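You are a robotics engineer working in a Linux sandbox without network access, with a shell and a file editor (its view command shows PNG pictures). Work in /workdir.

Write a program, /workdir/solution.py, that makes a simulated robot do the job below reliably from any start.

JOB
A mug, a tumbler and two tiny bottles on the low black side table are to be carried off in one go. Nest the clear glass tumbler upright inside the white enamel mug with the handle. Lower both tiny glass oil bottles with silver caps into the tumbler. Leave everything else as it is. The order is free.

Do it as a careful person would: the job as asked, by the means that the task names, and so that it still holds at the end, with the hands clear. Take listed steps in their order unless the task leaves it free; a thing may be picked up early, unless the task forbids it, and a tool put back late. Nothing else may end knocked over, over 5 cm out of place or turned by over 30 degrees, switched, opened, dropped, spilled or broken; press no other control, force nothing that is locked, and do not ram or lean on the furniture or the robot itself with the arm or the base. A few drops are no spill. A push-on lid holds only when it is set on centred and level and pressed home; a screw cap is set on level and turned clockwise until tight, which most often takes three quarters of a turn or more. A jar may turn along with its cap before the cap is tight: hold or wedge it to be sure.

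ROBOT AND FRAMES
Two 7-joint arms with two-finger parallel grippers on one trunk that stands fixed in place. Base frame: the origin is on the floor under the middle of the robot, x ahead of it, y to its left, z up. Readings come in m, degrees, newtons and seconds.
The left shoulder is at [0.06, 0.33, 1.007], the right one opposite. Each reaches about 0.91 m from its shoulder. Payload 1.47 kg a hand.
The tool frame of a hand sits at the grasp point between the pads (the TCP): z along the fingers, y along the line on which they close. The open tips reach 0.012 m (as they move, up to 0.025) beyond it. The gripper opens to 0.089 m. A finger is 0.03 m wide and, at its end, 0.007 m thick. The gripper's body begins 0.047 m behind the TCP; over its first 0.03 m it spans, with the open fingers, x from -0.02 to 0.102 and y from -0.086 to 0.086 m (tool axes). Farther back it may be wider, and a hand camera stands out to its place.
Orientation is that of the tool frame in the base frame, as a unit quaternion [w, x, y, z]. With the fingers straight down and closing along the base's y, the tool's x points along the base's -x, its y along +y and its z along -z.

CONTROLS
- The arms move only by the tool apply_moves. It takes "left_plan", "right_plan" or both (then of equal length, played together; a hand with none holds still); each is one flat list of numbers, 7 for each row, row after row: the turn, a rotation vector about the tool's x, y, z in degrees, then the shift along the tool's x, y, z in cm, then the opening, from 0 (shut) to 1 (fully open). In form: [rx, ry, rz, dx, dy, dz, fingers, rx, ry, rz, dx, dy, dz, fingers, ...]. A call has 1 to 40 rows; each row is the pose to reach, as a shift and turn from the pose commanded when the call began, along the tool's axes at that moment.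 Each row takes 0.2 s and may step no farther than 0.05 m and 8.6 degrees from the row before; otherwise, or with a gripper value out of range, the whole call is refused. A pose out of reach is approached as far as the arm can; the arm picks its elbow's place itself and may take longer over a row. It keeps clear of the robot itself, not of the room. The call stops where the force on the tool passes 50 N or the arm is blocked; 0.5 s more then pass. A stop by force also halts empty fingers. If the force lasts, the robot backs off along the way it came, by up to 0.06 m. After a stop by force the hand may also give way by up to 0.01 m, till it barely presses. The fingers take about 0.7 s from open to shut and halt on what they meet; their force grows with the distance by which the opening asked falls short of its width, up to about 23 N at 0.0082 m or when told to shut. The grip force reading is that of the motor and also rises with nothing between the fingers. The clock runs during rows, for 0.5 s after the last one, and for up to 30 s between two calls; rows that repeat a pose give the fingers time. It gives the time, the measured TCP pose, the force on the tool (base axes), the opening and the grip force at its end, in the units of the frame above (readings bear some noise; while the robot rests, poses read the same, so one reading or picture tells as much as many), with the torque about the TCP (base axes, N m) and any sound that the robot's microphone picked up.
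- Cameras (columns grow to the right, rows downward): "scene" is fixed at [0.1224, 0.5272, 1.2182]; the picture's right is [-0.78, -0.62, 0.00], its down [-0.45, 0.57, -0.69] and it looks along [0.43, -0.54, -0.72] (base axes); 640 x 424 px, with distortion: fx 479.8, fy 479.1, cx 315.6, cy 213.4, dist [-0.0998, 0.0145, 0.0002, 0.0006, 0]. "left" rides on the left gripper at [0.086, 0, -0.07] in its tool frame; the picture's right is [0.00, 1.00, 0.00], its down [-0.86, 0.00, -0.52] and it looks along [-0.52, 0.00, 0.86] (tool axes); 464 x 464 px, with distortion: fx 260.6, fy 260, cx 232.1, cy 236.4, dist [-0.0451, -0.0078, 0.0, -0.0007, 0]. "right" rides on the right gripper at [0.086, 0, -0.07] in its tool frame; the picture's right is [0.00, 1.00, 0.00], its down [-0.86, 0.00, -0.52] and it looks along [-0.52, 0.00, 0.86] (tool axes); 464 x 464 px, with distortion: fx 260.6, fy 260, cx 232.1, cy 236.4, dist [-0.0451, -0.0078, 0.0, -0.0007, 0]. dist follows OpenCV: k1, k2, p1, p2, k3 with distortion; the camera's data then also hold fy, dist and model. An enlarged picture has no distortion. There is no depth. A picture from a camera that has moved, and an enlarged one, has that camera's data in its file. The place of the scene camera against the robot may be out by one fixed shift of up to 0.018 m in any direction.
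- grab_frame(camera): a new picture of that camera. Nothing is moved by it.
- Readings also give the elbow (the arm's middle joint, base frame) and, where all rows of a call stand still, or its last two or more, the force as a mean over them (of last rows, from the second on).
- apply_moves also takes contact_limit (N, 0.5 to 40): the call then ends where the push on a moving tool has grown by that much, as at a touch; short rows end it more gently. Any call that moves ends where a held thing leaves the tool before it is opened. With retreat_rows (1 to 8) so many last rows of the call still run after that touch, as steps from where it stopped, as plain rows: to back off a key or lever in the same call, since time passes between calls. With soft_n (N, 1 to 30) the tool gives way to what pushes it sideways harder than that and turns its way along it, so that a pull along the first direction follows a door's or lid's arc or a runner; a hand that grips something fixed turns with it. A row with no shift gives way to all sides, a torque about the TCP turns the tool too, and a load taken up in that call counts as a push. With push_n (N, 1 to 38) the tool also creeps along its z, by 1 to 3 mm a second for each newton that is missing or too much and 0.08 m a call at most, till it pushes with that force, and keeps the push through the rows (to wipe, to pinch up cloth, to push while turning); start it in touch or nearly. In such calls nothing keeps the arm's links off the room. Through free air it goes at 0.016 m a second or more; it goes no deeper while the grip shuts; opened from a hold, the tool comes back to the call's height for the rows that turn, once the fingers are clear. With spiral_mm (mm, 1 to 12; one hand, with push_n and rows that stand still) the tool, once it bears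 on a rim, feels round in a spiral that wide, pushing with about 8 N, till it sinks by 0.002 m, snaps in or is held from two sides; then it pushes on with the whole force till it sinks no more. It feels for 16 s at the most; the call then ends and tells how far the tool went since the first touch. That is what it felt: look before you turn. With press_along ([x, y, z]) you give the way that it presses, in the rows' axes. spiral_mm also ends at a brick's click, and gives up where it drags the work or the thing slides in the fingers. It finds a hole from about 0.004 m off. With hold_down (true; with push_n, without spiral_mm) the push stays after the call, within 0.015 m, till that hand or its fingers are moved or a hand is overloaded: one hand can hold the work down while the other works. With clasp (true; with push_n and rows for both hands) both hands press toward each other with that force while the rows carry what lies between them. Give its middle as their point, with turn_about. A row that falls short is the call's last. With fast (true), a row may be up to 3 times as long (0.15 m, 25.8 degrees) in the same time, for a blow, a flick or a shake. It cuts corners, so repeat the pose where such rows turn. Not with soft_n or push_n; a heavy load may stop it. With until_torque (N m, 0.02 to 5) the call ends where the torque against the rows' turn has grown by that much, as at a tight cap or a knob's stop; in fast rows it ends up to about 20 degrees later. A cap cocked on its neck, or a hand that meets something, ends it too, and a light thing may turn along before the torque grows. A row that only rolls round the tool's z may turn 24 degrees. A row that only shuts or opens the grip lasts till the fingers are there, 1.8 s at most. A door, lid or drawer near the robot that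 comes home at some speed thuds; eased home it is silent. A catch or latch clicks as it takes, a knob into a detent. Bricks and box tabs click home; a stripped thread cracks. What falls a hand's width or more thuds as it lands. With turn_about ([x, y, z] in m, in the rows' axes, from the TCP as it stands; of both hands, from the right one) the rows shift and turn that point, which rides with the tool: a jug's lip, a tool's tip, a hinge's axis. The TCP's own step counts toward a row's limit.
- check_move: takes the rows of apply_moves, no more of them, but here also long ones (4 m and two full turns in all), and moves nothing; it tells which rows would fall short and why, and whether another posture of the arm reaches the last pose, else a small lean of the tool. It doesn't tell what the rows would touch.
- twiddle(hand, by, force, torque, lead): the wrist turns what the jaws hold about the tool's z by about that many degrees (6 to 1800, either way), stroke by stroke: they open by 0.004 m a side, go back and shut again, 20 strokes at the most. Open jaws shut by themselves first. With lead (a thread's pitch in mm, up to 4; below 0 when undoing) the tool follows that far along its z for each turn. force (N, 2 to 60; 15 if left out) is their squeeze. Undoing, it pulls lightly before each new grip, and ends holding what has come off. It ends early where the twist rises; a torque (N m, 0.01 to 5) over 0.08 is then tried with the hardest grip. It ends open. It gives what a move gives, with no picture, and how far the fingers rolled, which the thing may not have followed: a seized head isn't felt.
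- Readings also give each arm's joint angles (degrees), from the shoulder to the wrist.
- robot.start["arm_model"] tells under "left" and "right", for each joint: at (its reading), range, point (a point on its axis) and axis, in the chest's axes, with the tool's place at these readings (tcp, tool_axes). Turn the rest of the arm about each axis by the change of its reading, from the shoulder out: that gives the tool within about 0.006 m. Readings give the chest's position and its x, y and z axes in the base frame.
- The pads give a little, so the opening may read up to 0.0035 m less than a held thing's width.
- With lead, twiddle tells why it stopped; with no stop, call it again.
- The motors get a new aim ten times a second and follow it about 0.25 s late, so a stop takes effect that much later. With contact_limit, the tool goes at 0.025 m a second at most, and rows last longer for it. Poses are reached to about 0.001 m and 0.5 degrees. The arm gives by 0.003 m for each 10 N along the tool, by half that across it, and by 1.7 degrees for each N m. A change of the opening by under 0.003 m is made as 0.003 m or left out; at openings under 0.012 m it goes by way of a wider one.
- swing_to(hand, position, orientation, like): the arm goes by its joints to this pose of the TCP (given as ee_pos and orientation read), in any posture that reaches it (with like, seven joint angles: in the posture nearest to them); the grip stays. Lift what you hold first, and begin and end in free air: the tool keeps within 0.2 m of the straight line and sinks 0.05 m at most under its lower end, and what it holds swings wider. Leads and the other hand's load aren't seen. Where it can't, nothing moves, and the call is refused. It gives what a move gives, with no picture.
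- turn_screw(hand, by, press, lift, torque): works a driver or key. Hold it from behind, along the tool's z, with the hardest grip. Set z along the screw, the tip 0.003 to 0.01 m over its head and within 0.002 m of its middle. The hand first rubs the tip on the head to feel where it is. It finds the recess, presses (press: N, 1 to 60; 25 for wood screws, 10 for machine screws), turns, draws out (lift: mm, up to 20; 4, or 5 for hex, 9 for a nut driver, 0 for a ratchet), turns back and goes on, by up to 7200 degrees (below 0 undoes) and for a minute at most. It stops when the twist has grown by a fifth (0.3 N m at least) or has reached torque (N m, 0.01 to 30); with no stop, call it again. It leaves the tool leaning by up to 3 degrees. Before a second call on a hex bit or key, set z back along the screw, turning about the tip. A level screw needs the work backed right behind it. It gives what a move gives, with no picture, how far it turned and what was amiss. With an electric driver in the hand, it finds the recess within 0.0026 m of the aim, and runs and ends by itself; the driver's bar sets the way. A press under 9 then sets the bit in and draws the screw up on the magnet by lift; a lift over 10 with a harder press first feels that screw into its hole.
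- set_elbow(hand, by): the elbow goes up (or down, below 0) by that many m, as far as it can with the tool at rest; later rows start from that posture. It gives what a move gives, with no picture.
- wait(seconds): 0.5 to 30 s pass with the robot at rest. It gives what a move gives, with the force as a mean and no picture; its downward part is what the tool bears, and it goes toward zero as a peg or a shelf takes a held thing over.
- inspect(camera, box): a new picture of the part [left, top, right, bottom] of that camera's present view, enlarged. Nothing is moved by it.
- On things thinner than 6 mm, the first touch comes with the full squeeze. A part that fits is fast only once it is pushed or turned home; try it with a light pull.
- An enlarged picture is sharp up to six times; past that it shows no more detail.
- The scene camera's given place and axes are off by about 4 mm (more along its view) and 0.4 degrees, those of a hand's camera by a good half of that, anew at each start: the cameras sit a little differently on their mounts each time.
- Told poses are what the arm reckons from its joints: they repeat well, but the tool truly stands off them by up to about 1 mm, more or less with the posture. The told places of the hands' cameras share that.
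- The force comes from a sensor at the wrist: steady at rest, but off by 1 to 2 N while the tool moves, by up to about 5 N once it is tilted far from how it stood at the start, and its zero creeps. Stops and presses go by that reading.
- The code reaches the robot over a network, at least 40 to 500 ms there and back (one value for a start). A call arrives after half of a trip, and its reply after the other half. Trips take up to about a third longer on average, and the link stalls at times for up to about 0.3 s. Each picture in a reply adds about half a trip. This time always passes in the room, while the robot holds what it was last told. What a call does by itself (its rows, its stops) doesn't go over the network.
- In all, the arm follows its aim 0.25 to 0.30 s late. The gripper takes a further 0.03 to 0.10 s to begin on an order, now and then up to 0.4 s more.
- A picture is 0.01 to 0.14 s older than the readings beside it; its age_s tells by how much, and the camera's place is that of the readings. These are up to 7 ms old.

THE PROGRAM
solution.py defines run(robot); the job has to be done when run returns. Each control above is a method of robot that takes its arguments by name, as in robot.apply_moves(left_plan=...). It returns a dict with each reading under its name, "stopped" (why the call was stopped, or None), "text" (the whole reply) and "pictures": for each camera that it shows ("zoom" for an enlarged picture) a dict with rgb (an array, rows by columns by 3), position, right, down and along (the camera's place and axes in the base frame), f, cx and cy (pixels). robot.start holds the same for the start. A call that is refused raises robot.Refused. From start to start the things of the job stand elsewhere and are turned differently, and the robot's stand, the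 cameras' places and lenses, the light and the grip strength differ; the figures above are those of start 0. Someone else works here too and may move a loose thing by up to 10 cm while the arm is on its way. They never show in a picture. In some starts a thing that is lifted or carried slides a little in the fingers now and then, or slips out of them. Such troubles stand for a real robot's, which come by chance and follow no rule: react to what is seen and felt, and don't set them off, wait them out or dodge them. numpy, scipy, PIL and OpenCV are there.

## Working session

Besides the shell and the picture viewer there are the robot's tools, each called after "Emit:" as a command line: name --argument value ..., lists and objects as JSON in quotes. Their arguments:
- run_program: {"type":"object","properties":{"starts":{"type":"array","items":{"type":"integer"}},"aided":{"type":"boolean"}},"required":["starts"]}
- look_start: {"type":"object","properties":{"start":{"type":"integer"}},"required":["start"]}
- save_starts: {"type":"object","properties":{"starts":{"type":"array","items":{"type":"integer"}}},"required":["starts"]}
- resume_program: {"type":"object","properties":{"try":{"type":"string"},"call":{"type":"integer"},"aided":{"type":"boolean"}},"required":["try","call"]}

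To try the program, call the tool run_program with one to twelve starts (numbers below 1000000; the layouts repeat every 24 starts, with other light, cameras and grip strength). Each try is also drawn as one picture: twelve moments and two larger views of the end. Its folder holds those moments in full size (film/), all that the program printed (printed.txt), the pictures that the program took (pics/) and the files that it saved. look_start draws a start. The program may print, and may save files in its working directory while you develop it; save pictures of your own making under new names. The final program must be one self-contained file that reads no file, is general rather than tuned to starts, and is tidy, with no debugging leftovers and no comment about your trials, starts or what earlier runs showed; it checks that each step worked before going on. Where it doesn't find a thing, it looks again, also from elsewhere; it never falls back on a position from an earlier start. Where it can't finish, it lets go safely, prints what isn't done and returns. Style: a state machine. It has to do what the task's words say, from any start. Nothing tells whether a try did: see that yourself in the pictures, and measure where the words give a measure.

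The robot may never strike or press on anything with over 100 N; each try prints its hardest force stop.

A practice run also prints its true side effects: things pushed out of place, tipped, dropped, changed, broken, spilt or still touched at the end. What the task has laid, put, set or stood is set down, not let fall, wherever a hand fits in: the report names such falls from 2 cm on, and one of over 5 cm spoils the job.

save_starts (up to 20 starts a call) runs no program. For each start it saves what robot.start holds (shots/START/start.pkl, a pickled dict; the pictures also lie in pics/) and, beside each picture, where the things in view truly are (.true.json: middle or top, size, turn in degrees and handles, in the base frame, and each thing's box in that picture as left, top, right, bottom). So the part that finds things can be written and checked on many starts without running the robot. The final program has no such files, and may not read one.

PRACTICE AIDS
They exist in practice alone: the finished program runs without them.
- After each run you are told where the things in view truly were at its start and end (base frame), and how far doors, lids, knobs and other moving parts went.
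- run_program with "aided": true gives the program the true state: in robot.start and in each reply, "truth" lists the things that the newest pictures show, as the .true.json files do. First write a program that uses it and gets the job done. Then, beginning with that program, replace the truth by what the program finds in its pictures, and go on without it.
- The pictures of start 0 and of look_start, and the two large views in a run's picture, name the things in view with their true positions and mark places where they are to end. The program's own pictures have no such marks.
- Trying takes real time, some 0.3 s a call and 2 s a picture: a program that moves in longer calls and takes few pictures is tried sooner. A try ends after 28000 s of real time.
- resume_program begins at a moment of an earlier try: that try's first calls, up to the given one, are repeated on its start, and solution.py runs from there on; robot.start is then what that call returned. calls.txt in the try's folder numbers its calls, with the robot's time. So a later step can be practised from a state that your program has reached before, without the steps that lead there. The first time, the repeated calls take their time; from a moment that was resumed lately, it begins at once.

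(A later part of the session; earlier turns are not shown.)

Emit:
run_program --starts '[2,4,6,10,11,14,19,23]' --aided true

```text
start 2: the program ran to its end; ended at 295 s after 212 calls; force stops 0; side effects: none; picture: runs/015_start2/film.png
truly, at the start (base frame, m): tumbler middle [0.498, 0.102, 0.496], turned -133.0 degrees; enamel mug middle [0.456, 0.294, 0.49], turned 135.0 degrees; small oil bottle middle [0.682, -0.117, 0.461], turned -135.0 degrees; small oil bottle middle [0.665, -0.078, 0.47], turned -135.0 degrees; mixer channel one fader middle [0.711, -0.24, 0.786], slid to 0.045 (shut 0.0, open 0.06); mixer channel one mute key middle [0.74, -0.212, 0.793], slid to -0.0 (shut 0.0, open 0.002); mixer channel one pan knob middle [0.759, -0.193, 0.81], turned to -0.0 degrees (shut -135.0, open 135.0); mixer channel two fader middle [0.731, -0.26, 0.786], slid to 0.045 (shut 0.0, open 0.06); mixer channel two mute key middle [0.76, -0.231, 0.793], slid to -0.0 (shut 0.0, open 0.002); mixer channel one bass knob middle [0.782, -0.17, 0.82], turned to -0.0 degrees (shut -135.0, open 135.0); mixer channel two pan knob middle [0.778, -0.212, 0.81], turned to -0.0 degrees (shut -135.0, open 135.0); mixer channel one mid knob middle [0.805, -0.146, 0.83], turned to -0.0 degrees (shut -135.0, open 135.0); mixer channel two bass knob middle [0.801, -0.189, 0.82], turned to -0.0 degrees (shut -135.0, open 135.0); mixer channel one treble knob middle [0.829, -0.123, 0.841], turned to -0.0 degrees (shut -135.0, open 135.0); wire head massager middle [0.726, -0.04, 0.585], turned -135.0 degrees; floor lamp middle [0.276, 0.474, 0.904], turned -45.0 degrees
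truly, at the end (base frame, m): tumbler middle [0.468, 0.283, 0.518], turned -120.0 degrees; enamel mug middle [0.457, 0.293, 0.49], turned 137.0 degrees; small oil bottle middle [0.475, 0.298, 0.495], turned -30.0 degrees; small oil bottle middle [0.46, 0.268, 0.504], turned -74.0 degrees; floor lamp middle [0.276, 0.474, 0.904], turned -45.0 degrees; oil bottle cap middle [0.46, 0.268, 0.529], turned -74.0 degrees
truly, parts that move: mixer channel one fader slides from 0 (shut) to 60 (open) mm: 45 at the start, 45 to 45 on the way, 45 at the end; mixer channel one mute key slides from 0 (shut) to 2 (open) mm: -0 at the start, -0 to -0 on the way, -0 at the end; mixer channel one pan knob turns from -135 (shut) to 135 (open) degrees: -0 at the start, -0 to -0 on the way, -0 at the end; mixer channel two fader slides from 0 (shut) to 60 (open) mm: 45 at the start, 45 to 45 on the way, 45 at the end; mixer channel two mute key slides from 0 (shut) to 2 (open) mm: -0 at the start, -0 to -0 on the way, -0 at the end; mixer channel one bass knob turns from -135 (shut) to 135 (open) degrees: -0 at the start, -0 to -0 on the way, -0 at the end; mixer channel two pan knob turns from -135 (shut) to 135 (open) degrees: -0 at the start, -0 to -0 on the way, -0 at the end; mixer channel one mid knob turns from -135 (shut) to 135 (open) degrees: -0 at the start, -0 to -0 on the way, -0 at the end
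grasp tumbler left 0.012 115 0 [ 27.  40.   0. 120.   0.  20.  97.]
seat heights [0.0185 0.0033] 0.0005
grasp tall bottle right 0.0051 80 45 [  8.  68.   0. 118. -24. -51.  -4.]
set down [0.0004 0.0005 0.    ]
grasp tall bottle left 0.012 60 0 [ 24.  39.   0. 130.   0.  11.  39.]
bottle over floor [0.0004 0.0004 0.0003]
  inside tall bottle [ 0.7 -0.5  0.7] tilt 0
grasp short bottle right 0.014 50 45 [ 24.  70.   0. 117.  17. -52.   3.]
set down [0.0007 0.0005 0.    ]
grasp short bottle left 0.012 45 0 [ 33.  44.   0. 123.   0.  13.  33.]
bottle over floor [-0.0003  0.0006  0.0117]
  inside tall bottle [0. 0. 0.] tilt 0
  inside short bottle [ -0.   -0.3 -10.7] tilt 0
The tumbler is nested in the mug and both bottles are in the tumbler.

start 4: the program ran to its end; ended at 324 s after 210 calls; force stops 0; side effects: none; picture: runs/015_start4/film.png
truly, at the start (base frame, m): tumbler middle [0.396, 0.044, 0.496], turned 147.0 degrees; enamel mug middle [0.456, 0.294, 0.49], turned 135.0 degrees; small oil bottle middle [0.682, -0.117, 0.461], turned -135.0 degrees; small oil bottle middle [0.665, -0.078, 0.47], turned -135.0 degrees; mixer channel three fader middle [0.72, -0.31, 0.773], slid to -0.0 (shut 0.0, open 0.06); mixer channel two fader middle [0.731, -0.26, 0.786], slid to 0.045 (shut 0.0, open 0.06); mixer channel four fader middle [0.739, -0.329, 0.773], slid to -0.0 (shut 0.0, open 0.06); mixer channel two mute key middle [0.76, -0.231, 0.793], slid to -0.0 (shut 0.0, open 0.002); mixer channel three mute key middle [0.779, -0.25, 0.793], slid to -0.0 (shut 0.0, open 0.002); mixer channel five fader middle [0.759, -0.349, 0.773], slid to -0.0 (shut 0.0, open 0.06); mixer channel two pan knob middle [0.778, -0.212, 0.81], turned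 to -0.0 degrees (shut -135.0, open 135.0); mixer channel four mute key middle [0.798, -0.27, 0.793], slid to -0.0 (shut 0.0, open 0.002); mixer channel three pan knob middle [0.798, -0.232, 0.81], turned to -0.0 degrees (shut -135.0, open 135.0); mixer channel six fader middle [0.778, -0.368, 0.773], slid to -0.0 (shut 0.0, open 0.06); mixer channel two bass knob middle [0.801, -0.189, 0.82], turned to -0.0 degrees (shut -135.0, open 135.0); mixer channel four pan knob middle [0.817, -0.251, 0.81], turned to -0.0 degrees (shut -135.0, open 135.0)
truly, at the end (base frame, m): tumbler middle [0.467, 0.282, 0.518], turned 160.0 degrees; enamel mug middle [0.457, 0.293, 0.49], turned 134.0 degrees; small oil bottle middle [0.474, 0.298, 0.495], turned -31.0 degrees; small oil bottle middle [0.458, 0.265, 0.504], turned -81.0 degrees; floor lamp middle [0.276, 0.474, 0.904], turned -45.0 degrees; oil bottle cap middle [0.459, 0.265, 0.529], turned -81.0 degrees
truly, parts that move: mixer channel three fader slides from 0 (shut) to 60 (open) mm: -0 at the start, -0 to -0 on the way, -0 at the end; mixer channel two fader slides from 0 (shut) to 60 (open) mm: 45 at the start, 45 to 45 on the way, 45 at the end; mixer channel four fader slides from 0 (shut) to 60 (open) mm: -0 at the start, -0 to -0 on the way, -0 at the end; mixer channel two mute key slides from 0 (shut) to 2 (open) mm: -0 at the start, -0 to -0 on the way, -0 at the end; mixer channel three mute key slides from 0 (shut) to 2 (open) mm: -0 at the start, -0 to -0 on the way, -0 at the end; mixer channel five fader slides from 0 (shut) to 60 (open) mm: -0 at the start, -0 to -0 on the way, -0 at the end; mixer channel two pan knob turns from -135 (shut) to 135 (open) degrees: -0 at the start, -0 to -0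 on the way, -0 at the end; mixer channel four mute key slides from 0 (shut) to 2 (open) mm: -0 at the start, -0 to -0 on the way, -0 at the end
grasp tumbler left 0.012 105 0 [ 40.  35.   0. 132.   0.  13. 100.]
seat heights [0.0188 0.004 ] 0.0012
grasp tall bottle right 0.0051 80 45 [  8.  68.   0. 118. -24. -51.  -4.]
  SLID tall bottle [-3.   0.   2.6] tilt 1
set down [ 0.0005  0.     -0.0002]
grasp tall bottle left 0.012 60 0 [ 24.  39.   0. 129.   0.  11.  39.]
bottle over floor [-0.0001 -0.0003  0.0019]
  inside tall bottle [-0.2 -1.5  0.1] tilt 0
grasp short bottle right 0.014 50 45 [ 24.  70.   0. 117.  17. -52.   3.]
set down [-0.0007 -0.0005  0.0003]
grasp short bottle left 0.012 45 0 [ 33.  44.   0. 123.   0.  13.  33.]
bottle over floor [-0.0008  0.0006  0.0124]
  inside tall bottle [0. 0. 0.] tilt 0
  inside short bottle [ -0.7   0.8 -10.4] tilt 0
The tumbler is nested in the mug and both bottles are in the tumbler.

start 6: the program ran to its end; ended at 354 s after 213 calls; force stops 0; side effects: none; picture: runs/015_start6/film.png
truly, at the start (base frame, m): tumbler middle [0.323, 0.255, 0.496], turned 117.0 degrees; enamel mug middle [0.385, 0.506, 0.49], turned 135.0 degrees; small oil bottle middle [0.612, 0.096, 0.461], turned -135.0 degrees; small oil bottle middle [0.594, 0.134, 0.47], turned -135.0 degrees; mixer channel one fader middle [0.641, -0.028, 0.786], slid to 0.045 (shut 0.0, open 0.06); mixer channel one mute key middle [0.669, 0.001, 0.793], slid to -0.0 (shut 0.0, open 0.002); mixer channel two fader middle [0.66, -0.048, 0.786], slid to 0.045 (shut 0.0, open 0.06); mixer channel one pan knob middle [0.688, 0.019, 0.81], turned to -0.0 degrees (shut -135.0, open 135.0); mixer channel three fader middle [0.649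, -0.098, 0.773], slid to -0.0 (shut 0.0, open 0.06); mixer channel two mute key middle [0.689, -0.019, 0.793], slid to -0.0 (shut 0.0, open 0.002); mixer channel two pan knob middle [0.707, 0.0, 0.81], turned to -0.0 degrees (shut -135.0, open 135.0); mixer channel one bass knob middle [0.711, 0.042, 0.82], turned to -0.0 degrees (shut -135.0, open 135.0); mixer channel one mid knob middle [0.734, 0.066, 0.83], turned to -0.0 degrees (shut -135.0, open 135.0); mixer channel one treble knob middle [0.758, 0.089, 0.841], turned to -0.0 degrees (shut -135.0, open 135.0); floor lamp middle [0.205, 0.686, 0.904], turned -45.0 degrees; wire head massager middle [0.655, 0.172, 0.585], turned -135.0 degrees
truly, at the end (base frame, m): tumbler middle [0.396, 0.493, 0.518], turned 159.0 degrees; enamel mug middle [0.386, 0.504, 0.49], turned 133.0 degrees; small oil bottle middle [0.399, 0.476, 0.495], turned -119.0 degrees; small oil bottle middle [0.391, 0.509, 0.504], turned -91.0 degrees; floor lamp middle [0.205, 0.686, 0.904], turned -45.0 degrees; phone handset middle [0.623, 0.39, 0.586], turned -47.0 degrees; hand cream tube middle [0.472, 0.194, 0.553], turned -75.0 degrees
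truly, parts that move: mixer channel one fader slides from 0 (shut) to 60 (open) mm: 45 at the start, 45 to 45 on the way, 45 at the end; mixer channel one mute key slides from 0 (shut) to 2 (open) mm: -0 at the start, -0 to -0 on the way, -0 at the end; mixer channel two fader slides from 0 (shut) to 60 (open) mm: 45 at the start, 45 to 45 on the way, 45 at the end; mixer channel one pan knob turns from -135 (shut) to 135 (open) degrees: -0 at the start, -0 to -0 on the way, -0 at the end; mixer channel three fader slides from 0 (shut) to 60 (open) mm: -0 at the start, -0 to -0 on the way, -0 at the end; mixer channel two mute key slides from 0 (shut) to 2 (open) mm: -0 at the start, -0 to -0 on the way, -0 at the end; mixer channel two pan knob turns from -135 (shut) to 135 (open) degrees: -0 at the start, -0 to -0 on the way, -0 at the end; mixer channel one bass knob turns from -135 (shut) to 135 (open) degrees: -0 at the start, -0 to -0 on the way, -0 at the end
grasp tumbler left 0.012 -55 0 [ 16.  25.   0. 164.  -0.  -8. -84.]
seat heights [0.019  0.0045] 0.001
grasp tall bottle right 0.0047 80 45 [ 45.  69.   0. 112.  10. -46.   0.]
set down [ 0.0001 -0.0004  0.    ]
grasp tall bottle left 0.012 -75 0 [ 29.  45.   0. 115.   0.  20. -91.]
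bottle over floor [ 0.0004 -0.0003  0.0001]
  inside tall bottle [-1.1  0.1  1. ] tilt 0
grasp short bottle left 0.0126 50 45 [ 54.  72.   0. 106.  61. -44.  -3.]
set down [-0.0001 -0.0003  0.    ]
grasp short bottle left 0.012 -60 0 [ 32.  44.   0. 122.   0.  13. -73.]
bottle over floor [-0.0007 -0.0006  0.0115]
  inside tall bottle [ 0. -1.  0.] tilt 0
  inside short bottle [ -0.6  -1.1 -10.4] tilt 0
The tumbler is nested in the mug and both bottles are in the tumbler.

start 10: the program ran to its end; ended at 332 s after 198 calls; force stops 0; side effects: none; picture: runs/015_start10/film.png
truly, at the start (base frame, m): tumbler middle [0.266, 0.17, 0.496], turned 121.0 degrees; enamel mug middle [0.35, 0.4, 0.49], turned 135.0 degrees; small oil bottle middle [0.576, -0.01, 0.461], turned -135.0 degrees; small oil bottle middle [0.559, 0.028, 0.47], turned -135.0 degrees; mixer channel one fader middle [0.605, -0.134, 0.786], slid to 0.045 (shut 0.0, open 0.06); wire head massager middle [0.62, 0.066, 0.585], turned -135.0 degrees; mixer channel one treble knob middle [0.722, -0.017, 0.841], turned to -0.0 degrees (shut -135.0, open 135.0); floor lamp middle [0.17, 0.58, 0.904], turned -45.0 degrees; mixer channel two treble knob middle [0.742, -0.036, 0.841], turned to -0.0 degrees (shut -135.0, open 135.0); mixer channel one cue knob middle [0.746, 0.006, 0.851], turned to -135.0 degrees (shut -135.0, open 135.0); hand cream tube middle [0.437, 0.088, 0.553], turned -75.0 degrees; mixer channel three treble knob middle [0.761, -0.056, 0.841], turned to -0.0 degrees (shut -135.0, open 135.0); mixer channel two cue knob middle [0.765, -0.013, 0.851], turned to -135.0 degrees (shut -135.0, open 135.0); mixer channel one gain knob middle [0.769, 0.03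, 0.861], turned to -0.0 degrees (shut -135.0, open 135.0); mixer channel four treble knob middle [0.781, -0.075, 0.841], turned to -0.0 degrees (shut -135.0, open 135.0); oil bottle cap middle [0.559, 0.028, 0.495], turned -135.0 degrees
truly, at the end (base frame, m): tumbler middle [0.361, 0.388, 0.518], turned 55.0 degrees; enamel mug middle [0.351, 0.399, 0.49], turned 132.0 degrees; small oil bottle middle [0.373, 0.376, 0.495], turned 179.0 degrees; small oil bottle middle [0.359, 0.406, 0.504], turned -91.0 degrees; floor lamp middle [0.17, 0.58, 0.904], turned -45.0 degrees; wall calendar middle [0.628, 0.481, 1.22], its own corners [[0.431, 0.68, 0.777], [0.827, 0.284, 0.777], [0.826, 0.283, 1.662], [0.43, 0.679, 1.662]], 3% lying open; phone handset middle [0.587, 0.284, 0.586], turned -47.0 degrees; oil bottle cap middle [0.359, 0.406, 0.529], turned -91.0 degrees; mixer channel three fader middle [0.614, -0.204, 0.773], slid to -0.0 (shut 0.0, open 0.06); mixer channel four fader middle [0.633, -0.223, 0.773], slid to -0.0 (shut 0.0, open 0.06); oil bottle cap middle [0.373, 0.376, 0.509], turned 179.0 degrees
truly, parts that move: mixer channel one fader slides from 0 (shut) to 60 (open) mm: 45 at the start, 45 to 45 on the way, 45 at the end; mixer channel one treble knob turns from -135 (shut) to 135 (open) degrees: -0 at the start, -0 to -0 on the way, -0 at the end; mixer channel two treble knob turns from -135 (shut) to 135 (open) degrees: -0 at the start, -0 to -0 on the way, -0 at the end; mixer channel one cue knob turns from -135 (shut) to 135 (open) degrees: -135 at the start, -135 to -135 on the way, -135 at the end; mixer channel three treble knob turns from -135 (shut) to 135 (open) degrees: -0 at the start, -0 to -0 on the way, -0 at the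 end; mixer channel two cue knob turns from -135 (shut) to 135 (open) degrees: -135 at the start, -135 to -135 on the way, -135 at the end; mixer channel one gain knob turns from -135 (shut) to 135 (open) degrees: -0 at the start, -0 to -0 on the way, -0 at the end; mixer channel four treble knob turns from -135 (shut) to 135 (open) degrees: -0 at the start, -0 to -0 on the way, -0 at the end
grasp tumbler left 0.0107 105 12 [  7.  31.   0. 154. -85. -11. 151.]
  SLID tumbler [ 0.6 -0.1  2.8] tilt 0
seat heights [0.0055] 0.0
grasp tall bottle right 0.0042 80 45 [ 34.  68.   0. 128.  -1. -61.  -0.]
set down [-0.0001  0.0005  0.0002]
grasp tall bottle left 0.012 -75 0 [ 40.  48.   0. 108.  -0.  24. -80.]
bottle over floor [0.0002 0.0002 0.0008]
  inside tall bottle [-0.2  0.7  0.2] tilt 0
grasp short bottle right 0.0132 50 45 [ 50.  70.   0. 121.  39. -53.  10.]
set down [-0.0005 -0.      0.0001]
grasp short bottle left 0.012 105 0 [ 40.  51.   0. 107.  -0.  22. 100.]
bottle over floor [0.0001 0.     0.0153]
  inside tall bottle [-2.  0.  0.] tilt 0
  inside short bottle [ -0.2   0.  -14.3] tilt 0
The tumbler is nested in the mug and both bottles are in the tumbler.

start 11: the program ran to its end; ended at 375 s after 200 calls; force stops 0; side effects: none; picture: runs/015_start11/film.png
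truly, at the start (base frame, m): tumbler middle [0.288, 0.153, 0.496], turned -48.0 degrees; enamel mug middle [0.35, 0.4, 0.49], turned 135.0 degrees; small oil bottle middle [0.576, -0.011, 0.461], turned -135.0 degrees; small oil bottle middle [0.559, 0.028, 0.47], turned -135.0 degrees; mixer channel one pan knob middle [0.653, -0.087, 0.81], turned to -0.0 degrees (shut -135.0, open 135.0); mixer channel one mute key middle [0.634, -0.106, 0.793], slid to -0.0 (shut 0.0, open 0.002); mixer channel two pan knob middle [0.672, -0.106, 0.81], turned to -0.0 degrees (shut -135.0, open 135.0); mixer channel two mute key middle [0.653, -0.125, 0.793], slid to -0.0 (shut 0.0, open 0.002); mixer channel one bass knob middle [0.676, -0.064, 0.82], turned to -0.0 degrees (shut -135.0, open 135.0); mixer channel two bass knob middle [0.695, -0.083, 0.82], turned to -0.0 degrees (shut -135.0, open 135.0); mixer channel one fader middle [0.605, -0.134, 0.786], slid to 0.045 (shut 0.0, open 0.06); mixer channel three pan knob middle [0.691, -0.126, 0.81], turned to -0.0 degrees (shut -135.0, open 135.0); mixer channel three mute key middle [0.673, -0.145, 0.793], slid to -0.0 (shut 0.0, open 0.002); mixer channel two fader middle [0.625, -0.154, 0.786], slid to 0.045 (shut 0.0, open 0.06); mixer channel three bass knob middle [0.715, -0.103, 0.82], turned to -0.0 degrees (shut -135.0, open 135.0); mixer channel one mid knob middle [0.699, -0.04, 0.83], turned to -0.0 degrees (shut -135.0, open 135.0)
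truly, at the end (base frame, m): tumbler middle [0.362, 0.389, 0.518], turned 57.0 degrees; enamel mug middle [0.351, 0.399, 0.49], turned 134.0 degrees; small oil bottle middle [0.375, 0.378, 0.495], turned -175.0 degrees; small oil bottle middle [0.362, 0.406, 0.504], turned -104.0 degrees; floor lamp middle [0.17, 0.58, 0.904], turned -45.0 degrees; wall calendar middle [0.628, 0.481, 1.22], its own corners [[0.431, 0.68, 0.777], [0.827, 0.284, 0.777], [0.826, 0.283, 1.662], [0.43, 0.679, 1.662]], 3% lying open; phone handset middle [0.587, 0.284, 0.586], turned -47.0 degrees; oil bottle cap middle [0.362, 0.406, 0.529], turned -104.0 degrees; mixer channel three fader middle [0.614, -0.204, 0.773], slid to -0.0 (shut 0.0, open 0.06); mixer channel four fader middle [0.633, -0.223, 0.773], slid to -0.0 (shut 0.0, open 0.06); mixer channel five fader middle [0.653, -0.243, 0.773], slid to -0.0 (shut 0.0, open 0.06); oil bottle cap middle [0.375, 0.378, 0.509], turned -175.0 degrees; mixer channel six fader middle [0.672, -0.262, 0.773], slid to -0.0 (shut 0.0, open 0.06)
truly, parts that move: mixer channel one pan knob turns from -135 (shut) to 135 (open) degrees: -0 at the start, -0 to -0 on the way, -0 at the end; mixer channel one mute key slides from 0 (shut) to 2 (open) mm: -0 at the start, -0 to -0 on the way, -0 at the end; mixer channel two pan knob turns from -135 (shut) to 135 (open) degrees: -0 at the start, -0 to -0 on the way, -0 at the end; mixer channel two mute key slides from 0 (shut) to 2 (open) mm: -0 at the start, -0 to -0 on the way, -0 at the end; mixer channel one bass knob turns from -135 (shut) to 135 (open) degrees: -0 at the start, -0 to -0 on the way, -0 at the end; mixer channel two bass knob turns from -135 (shut) to 135 (open) degrees: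 -0 at the start, -0 to -0 on the way, -0 at the end; mixer channel one fader slides from 0 (shut) to 60 (open) mm: 45 at the start, 45 to 45 on the way, 45 at the end; mixer channel three pan knob turns from -135 (shut) to 135 (open) degrees: -0 at the start, -0 to -0 on the way, -0 at the end
grasp tumbler left 0.012 -105 0 [  51.   35.  -26.  140. -117.  -16.   -2.]
seat heights [0.0041] 0.0009
grasp tall bottle right 0.0051 80 45 [ 34.  68.   0. 128.  -1. -61.  -0.]
set down [ 0.0006 -0.0006  0.0002]
grasp tall bottle left 0.012 -60 0 [ 40.  49.   0. 107.   0.  24. -65.]
bottle over floor [ 0.0001 -0.0002  0.0024]
  inside tall bottle [ 0.1  0.  -0.5] tilt 0
grasp short bottle right 0.014 50 45 [ 50.  70.   0. 122.  39. -53.  10.]
set down [0.     0.0001 0.0003]
grasp short bottle left 0.012 105 0 [ 40.  51.   0. 106.   0.  23. 100.]
bottle over floor [0.0007 0.0003 0.0306]
  inside tall bottle [0. 0. 0.] tilt 0
  inside short bottle [  0.2   0.7 -29.6] tilt 0
The tumbler is nested in the mug and both bottles are in the tumbler.

start 14: the program ran to its end; ended at 453 s after 264 calls; force stops 0; side effects: none; picture: runs/015_start14/film.png
truly, at the start (base frame, m): tumbler middle [0.566, 0.018, 0.496], turned 164.0 degrees; enamel mug middle [0.527, 0.223, 0.49], turned 135.0 degrees; small oil bottle middle [0.753, -0.187, 0.461], turned -135.0 degrees; small oil bottle middle [0.735, -0.148, 0.47], turned -135.0 degrees; mixer channel one fader middle [0.782, -0.311, 0.786], slid to 0.045 (shut 0.0, open 0.06); mixer channel one mute key middle [0.811, -0.282, 0.793], slid to -0.0 (shut 0.0, open 0.002); mixer channel two fader middle [0.801, -0.331, 0.786], slid to 0.045 (shut 0.0, open 0.06); mixer channel one pan knob middle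 [0.829, -0.264, 0.81], turned to -0.0 degrees (shut -135.0, open 135.0); mixer channel three fader middle [0.791, -0.38, 0.773], slid to -0.0 (shut 0.0, open 0.06); mixer channel two mute key middle [0.83, -0.302, 0.793], slid to -0.0 (shut 0.0, open 0.002); mixer channel one bass knob middle [0.853, -0.24, 0.82], turned to -0.0 degrees (shut -135.0, open 135.0); mixer channel two pan knob middle [0.849, -0.283, 0.81], turned to -0.0 degrees (shut -135.0, open 135.0); floor lamp middle [0.346, 0.403, 0.904], turned -45.0 degrees; mixer channel two bass knob middle [0.872, -0.26, 0.82], turned to -0.0 degrees (shut -135.0, open 135.0); mixer channel one mid knob middle [0.876, -0.217, 0.83], turned to -0.0 degrees (shut -135.0, open 135.0); wire head massager middle [0.797, -0.111, 0.585], turned -135.0 degrees
truly, at the end (base frame, m): tumbler middle [0.539, 0.213, 0.518], turned 164.0 degrees; enamel mug middle [0.528, 0.222, 0.49], turned 138.0 degrees; small oil bottle middle [0.551, 0.225, 0.495], turned -69.0 degrees; small oil bottle middle [0.526, 0.201, 0.504], turned -105.0 degrees; floor lamp middle [0.346, 0.403, 0.904], turned -45.0 degrees
truly, parts that move: mixer channel one fader slides from 0 (shut) to 60 (open) mm: 45 at the start, 45 to 45 on the way, 45 at the end; mixer channel one mute key slides from 0 (shut) to 2 (open) mm: -0 at the start, -0 to -0 on the way, -0 at the end; mixer channel two fader slides from 0 (shut) to 60 (open) mm: 45 at the start, 45 to 45 on the way, 45 at the end; mixer channel one pan knob turns from -135 (shut) to 135 (open) degrees: -0 at the start, -0 to -0 on the way, -0 at the end; mixer channel three fader slides from 0 (shut) to 60 (open) mm: -0 at the start, -0 to -0 on the way, -0 at the end; mixer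 channel two mute key slides from 0 (shut) to 2 (open) mm: -0 at the start, -0 to -0 on the way, -0 at the end; mixer channel one bass knob turns from -135 (shut) to 135 (open) degrees: -0 at the start, -0 to -0 on the way, -0 at the end; mixer channel two pan knob turns from -135 (shut) to 135 (open) degrees: -0 at the start, -0 to -0 on the way, -0 at the end
grasp tumbler left 0.012 125 0 [ 54.  57. -26.  92.  35.  39.  90.]
seat heights [0.0081 0.0186 0.0151 0.0138] 0.0009
grasp tall bottle right 0.0056 80 45 [-25.  74.  26. 109. -25. -31. -34.]
set down [ 0.0005  0.0006 -0.0001]
grasp tall bottle left 0.012 60 0 [ 54.  53. -26. 105.  42.  31.  15.]
bottle over floor [-0.0005  0.0004  0.002 ]
  inside tall bottle [-0.6  0.2  0.1] tilt 0
grasp short bottle right 0.0128 50 45 [ 11.  72.   0. 108.   6. -44.  -0.]
set down [0.0001 0.     0.0001]
grasp short bottle left 0.012 45 0 [ 60.  59. -26.  97.  42.  34.   9.]
bottle over floor [-0.0005 -0.0004  0.0126]
  inside tall bottle [0. 0. 0.] tilt 0
  inside short bottle [  0.6   1.5 -10.5] tilt 0
The tumbler is nested in the mug and both bottles are in the tumbler.

start 19: the program ran to its end; ended at 290 s after 205 calls; force stops 0; side effects: none; picture: runs/015_start19/film.png
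truly, at the start (base frame, m): tumbler middle [0.317, 0.129, 0.496], turned -99.0 degrees; enamel mug middle [0.35, 0.4, 0.49], turned 135.0 degrees; small oil bottle middle [0.576, -0.01, 0.461], turned -135.0 degrees; small oil bottle middle [0.559, 0.028, 0.47], turned -135.0 degrees; mixer channel one fader middle [0.605, -0.134, 0.786], slid to 0.045 (shut 0.0, open 0.06); mixer channel one mute key middle [0.634, -0.106, 0.793], slid to -0.0 (shut 0.0, open 0.002); mixer channel one pan knob middle [0.653, -0.087, 0.81], turned to -0.0 degrees (shut -135.0, open 135.0); phone handset middle [0.587, 0.284, 0.586], turned -47.0 degrees; mixer channel one bass knob middle [0.676, -0.064, 0.82], turned to -0.0 degrees (shut -135.0, open 135.0); mixer channel two pan knob middle [0.672, -0.106, 0.81], turned to -0.0 degrees (shut -135.0, open 135.0); mixer channel one mid knob middle [0.699, -0.04, 0.83], turned to -0.0 degrees (shut -135.0, open 135.0); mixer channel two bass knob middle [0.695, -0.083, 0.82], turned to -0.0 degrees (shut -135.0, open 135.0); mixer channel three pan knob middle [0.691, -0.126, 0.81], turned to -0.0 degrees (shut -135.0, open 135.0); wire head massager middle [0.62, 0.066, 0.585], turned -135.0 degrees; mixer channel two mid knob middle [0.719, -0.06, 0.83], turned to -0.0 degrees (shut -135.0, open 135.0); bag of cashews middle [0.528, 0.42, 0.503]
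truly, at the end (base frame, m): tumbler middle [0.36, 0.389, 0.517], turned -98.0 degrees; enamel mug middle [0.35, 0.4, 0.49], turned 133.0 degrees; small oil bottle middle [0.372, 0.377, 0.495], turned -179.0 degrees; small oil bottle middle [0.357, 0.407, 0.503], turned -90.0 degrees; floor lamp middle [0.17, 0.58, 0.904], turned -45.0 degrees; wall calendar middle [0.628, 0.481, 1.22], its own corners [[0.431, 0.68, 0.777], [0.827, 0.284, 0.777], [0.826, 0.283, 1.662], [0.43, 0.679, 1.662]], 3% lying open; phone handset middle [0.587, 0.284, 0.586], turned -47.0 degrees; oil bottle cap middle [0.357, 0.407, 0.528], turned -90.0 degrees; mixer channel three fader middle [0.614, -0.204, 0.773], slid to -0.0 (shut 0.0, open 0.06); mixer channel four fader middle [0.633, -0.223, 0.773], slid to -0.0 (shut 0.0, open 0.06); mixer channel five fader middle [0.653, -0.242, 0.773], slid to -0.0 (shut 0.0, open 0.06); oil bottle cap middle [0.372, 0.377, 0.509], turned -179.0 degrees; mixer channel six fader middle [0.672, -0.262, 0.773], slid to -0.0 (shut 0.0, open 0.06)
truly, parts that move: mixer channel one fader slides from 0 (shut) to 60 (open) mm: 45 at the start, 45 to 45 on the way, 45 at the end; mixer channel one mute key slides from 0 (shut) to 2 (open) mm: -0 at the start, -0 to -0 on the way, -0 at the end; mixer channel one pan knob turns from -135 (shut) to 135 (open) degrees: -0 at the start, -0 to -0 on the way, -0 at the end; mixer channel one bass knob turns from -135 (shut) to 135 (open) degrees: -0 at the start, -0 to -0 on the way, -0 at the end; mixer channel two pan knob turns from -135 (shut) to 135 (open) degrees: -0 at the start, -0 to -0 on the way, -0 at the end; mixer channel one mid knob turns from -135 (shut) to 135 (open) degrees: -0 at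 the start, -0 to -0 on the way, -0 at the end; mixer channel two bass knob turns from -135 (shut) to 135 (open) degrees: -0 at the start, -0 to -0 on the way, -0 at the end; mixer channel three pan knob turns from -135 (shut) to 135 (open) degrees: -0 at the start, -0 to -0 on the way, -0 at the end
grasp tumbler left 0.012 85 0 [ 38.  27.   0. 154.  -0.  -1.  78.]
seat heights [0.0068] 0.0063
  confirm tumbler [-0.7 -0.4 -6.3] tilt 0 at 100.9
grasp tall bottle right 0.0042 80 45 [ 34.  68.   0. 128.  -1. -61.  -0.]
set down [-0.0004  0.0003  0.    ]
grasp tall bottle left 0.012 -75 0 [ 40.  48.   0. 107.   0.  24. -80.]
bottle over floor [-0.001  -0.0003  0.001 ]
  inside tall bottle [ 0.1  0.  -0. ] tilt 0
grasp short bottle right 0.0132 50 45 [ 50.  70.   0. 121.  39. -53.  10.]
set down [0.     0.0009 0.0001]
grasp short bottle left 0.012 105 0 [ 40.  51.   0. 106.   0.  23. 100.]
bottle over floor [ 0.001 -0.     0.018]
  inside tall bottle [-2.  1.  0.] tilt 0
  inside short bottle [ -1.1   0.2 -17. ] tilt 0
The tumbler is nested in the mug and both bottles are in the tumbler.

start 23: the program ran to its end; ended at 300 s after 198 calls; force stops 0; side effects: none; picture: runs/015_start23/film.png
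truly, at the start (base frame, m): tumbler middle [0.463, 0.069, 0.496], turned 61.0 degrees; enamel mug middle [0.456, 0.294, 0.49], turned 135.0 degrees; small oil bottle middle [0.682, -0.117, 0.461], turned -135.0 degrees; small oil bottle middle [0.665, -0.078, 0.47], turned -135.0 degrees; floor lamp middle [0.276, 0.474, 0.904], turned -45.0 degrees; memory stick middle [0.405, 0.163, 0.454], turned -25.0 degrees; cable marker middle [0.389, 0.142, 0.452], turned -115.0 degrees; mixer channel one fader middle [0.711, -0.24, 0.786], slid to 0.045 (shut 0.0, open 0.06); hand cream tube middle [0.543, -0.018, 0.553], turned -75.0 degrees; mixer channel one mute key middle [0.74, -0.212, 0.793], slid to -0.0 (shut 0.0, open 0.002); mixer channel two fader middle [0.731, -0.26, 0.786], slid to 0.045 (shut 0.0, open 0.06); mixer channel three fader middle [0.72, -0.31, 0.773], slid to -0.0 (shut 0.0, open 0.06); mixer channel one pan knob middle [0.759, -0.193, 0.81], turned to -0.0 degrees (shut -135.0, open 135.0); phone handset middle [0.693, 0.178, 0.586], turned -47.0 degrees; handset cord middle [0.582, 0.196, 0.462]; mixer channel two mute key middle [0.76, -0.231, 0.793], slid to -0.0 (shut 0.0, open 0.002)
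truly, at the end (base frame, m): tumbler middle [0.467, 0.283, 0.518], turned 60.0 degrees; enamel mug middle [0.456, 0.293, 0.49], turned 137.0 degrees; small oil bottle middle [0.476, 0.296, 0.495], turned -29.0 degrees; small oil bottle middle [0.459, 0.268, 0.504], turned -76.0 degrees; floor lamp middle [0.276, 0.474, 0.904], turned -45.0 degrees; oil bottle cap middle [0.459, 0.268, 0.529], turned -76.0 degrees
truly, parts that move: mixer channel one fader slides from 0 (shut) to 60 (open) mm: 45 at the start, 45 to 45 on the way, 45 at the end; mixer channel one mute key slides from 0 (shut) to 2 (open) mm: -0 at the start, -0 to -0 on the way, -0 at the end; mixer channel two fader slides from 0 (shut) to 60 (open) mm: 45 at the start, 45 to 45 on the way, 45 at the end; mixer channel three fader slides from 0 (shut) to 60 (open) mm: -0 at the start, -0 to -0 on the way, -0 at the end; mixer channel one pan knob turns from -135 (shut) to 135 (open) degrees: -0 at the start, -0 to -0 on the way, -0 at the end; mixer channel two mute key slides from 0 (shut) to 2 (open) mm: -0 at the start, -0 to -0 on the way, -0 at the end; mixer channel one bass knob turns from -135 (shut) to 135 (open) degrees: -0 at the start, -0 to -0 on the way, -0 at the end; mixer channel two pan knob turns from -135 (shut) to 135 (open) degrees: -0 at the start, -0 to -0 on the way, -0 at the end
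grasp tumbler left 0.012 125 0 [ 33.  39.   0. 123.   0.  18. 113.]
seat heights [0.0048] 0.001
grasp tall bottle right 0.0051 80 45 [  8.  68.   0. 118. -24. -51.  -4.]
set down [ 0.0002 -0.      0.0001]
grasp tall bottle left 0.012 60 0 [ 24.  39.   0. 129.   0.  11.  39.]
bottle over floor [ 0.0001 -0.001   0.0007]
  inside tall bottle [0.5 0.5 0.3] tilt 0
grasp short bottle right 0.014 50 45 [ 24.  70.   0. 117.  17. -52.   3.]
set down [0.0003 0.0002 0.0001]
grasp short bottle left 0.012 45 0 [ 33.  44.   0. 123.   0.  13.  33.]
bottle over floor [ 0.0004 -0.0007  0.0116]
  inside tall bottle [0. 0. 0.] tilt 0
  inside short bottle [ -0.   -1.1 -10.7] tilt 0
The tumbler is nested in the mug and both bottles are in the tumbler.
```

```bash
cd /workdir; ls runs/015_start10 runs/014_start0; ls runs/01[45]_*/log.pkl | wc -l; cd dev; python3 - <<'E'
from lib import *
for r in ('015_start10','015_start11','015_start19','015_start2','015_start6'):
    L=pickle.load(open(f'../runs/{r}/log.pkl','rb'))
    e=[e for e in L if e['kind']=='confirm' and e.get('loaded')][-1]
    p,R=e['tool'];k=e['known']
    print(r,'tall bottle in the tool frame while the short one hangs over the tumbler',(1000*(k['tall bottle'][0]-p)@R)[:2].round(1))
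print([(e['kind'],e['thing'],e['hand'],e['rgb'].shape[0]) for e in L])
E
```

```text
runs/014_start0:
calls.txt
film
film.png
log.pkl
pics
printed.txt
solution.py

runs/015_start10:
calls.txt
film
film.png
log.pkl
pics
printed.txt
solution.py
12
015_start10 tall bottle in the tool frame while the short one hangs over the tumbler [-22.8 -14.5]
015_start11 tall bottle in the tool frame while the short one hangs over the tumbler [-21.8 -11.5]
015_start19 tall bottle in the tool frame while the short one hangs over the tumbler [-23.  -12.8]
015_start2 tall bottle in the tool frame while the short one hangs over the tumbler [-28.    1.5]
015_start6 tall bottle in the tool frame while the short one hangs over the tumbler [-25.7   0.6]
[('table', None, 'left', 464), ('table', None, 'right', 464), ('table', None, 'left', 464), ('table', None, 'right', 464), ('survey', None, 'right', 464), ('survey', None, 'right', 464), ('survey', None, 'right', 464), ('survey', None, 'left', 464), ('survey', None, 'left', 464), ('survey', None, 'left', 464), ('confirm', 'tumbler', 'left', 464), ('held', 'tumbler', 'left', 464), ('confirm', 'mug', 'left', 464), ('confirm', 'tumbler', 'left', 464), ('confirm', 'mug', 'left', 464), ('confirm', 'tall bottle', 'right', 464), ('held', 'tall bottle', 'right', 464), ('confirm', 'tall bottle', 'right', 464), ('confirm', 'tall bottle', 'left', 464), ('held', 'tall bottle', 'left', 464), ('confirm', 'tumbler', 'left', 464), ('confirm', 'tumbler', 'left', 464), ('into', None, 'left', 464), ('confirm', 'short bottle', 'left', 464), ('held', 'short bottle', 'left', 464), ('confirm', 'short bottle', 'left', 464), ('confirm', 'short bottle', 'left', 464), ('held', 'short bottle', 'left', 464), ('confirm', 'tumbler', 'left', 464), ('confirm', 'tumbler', 'left',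 464), ('into', None, 'left', 464)]
```

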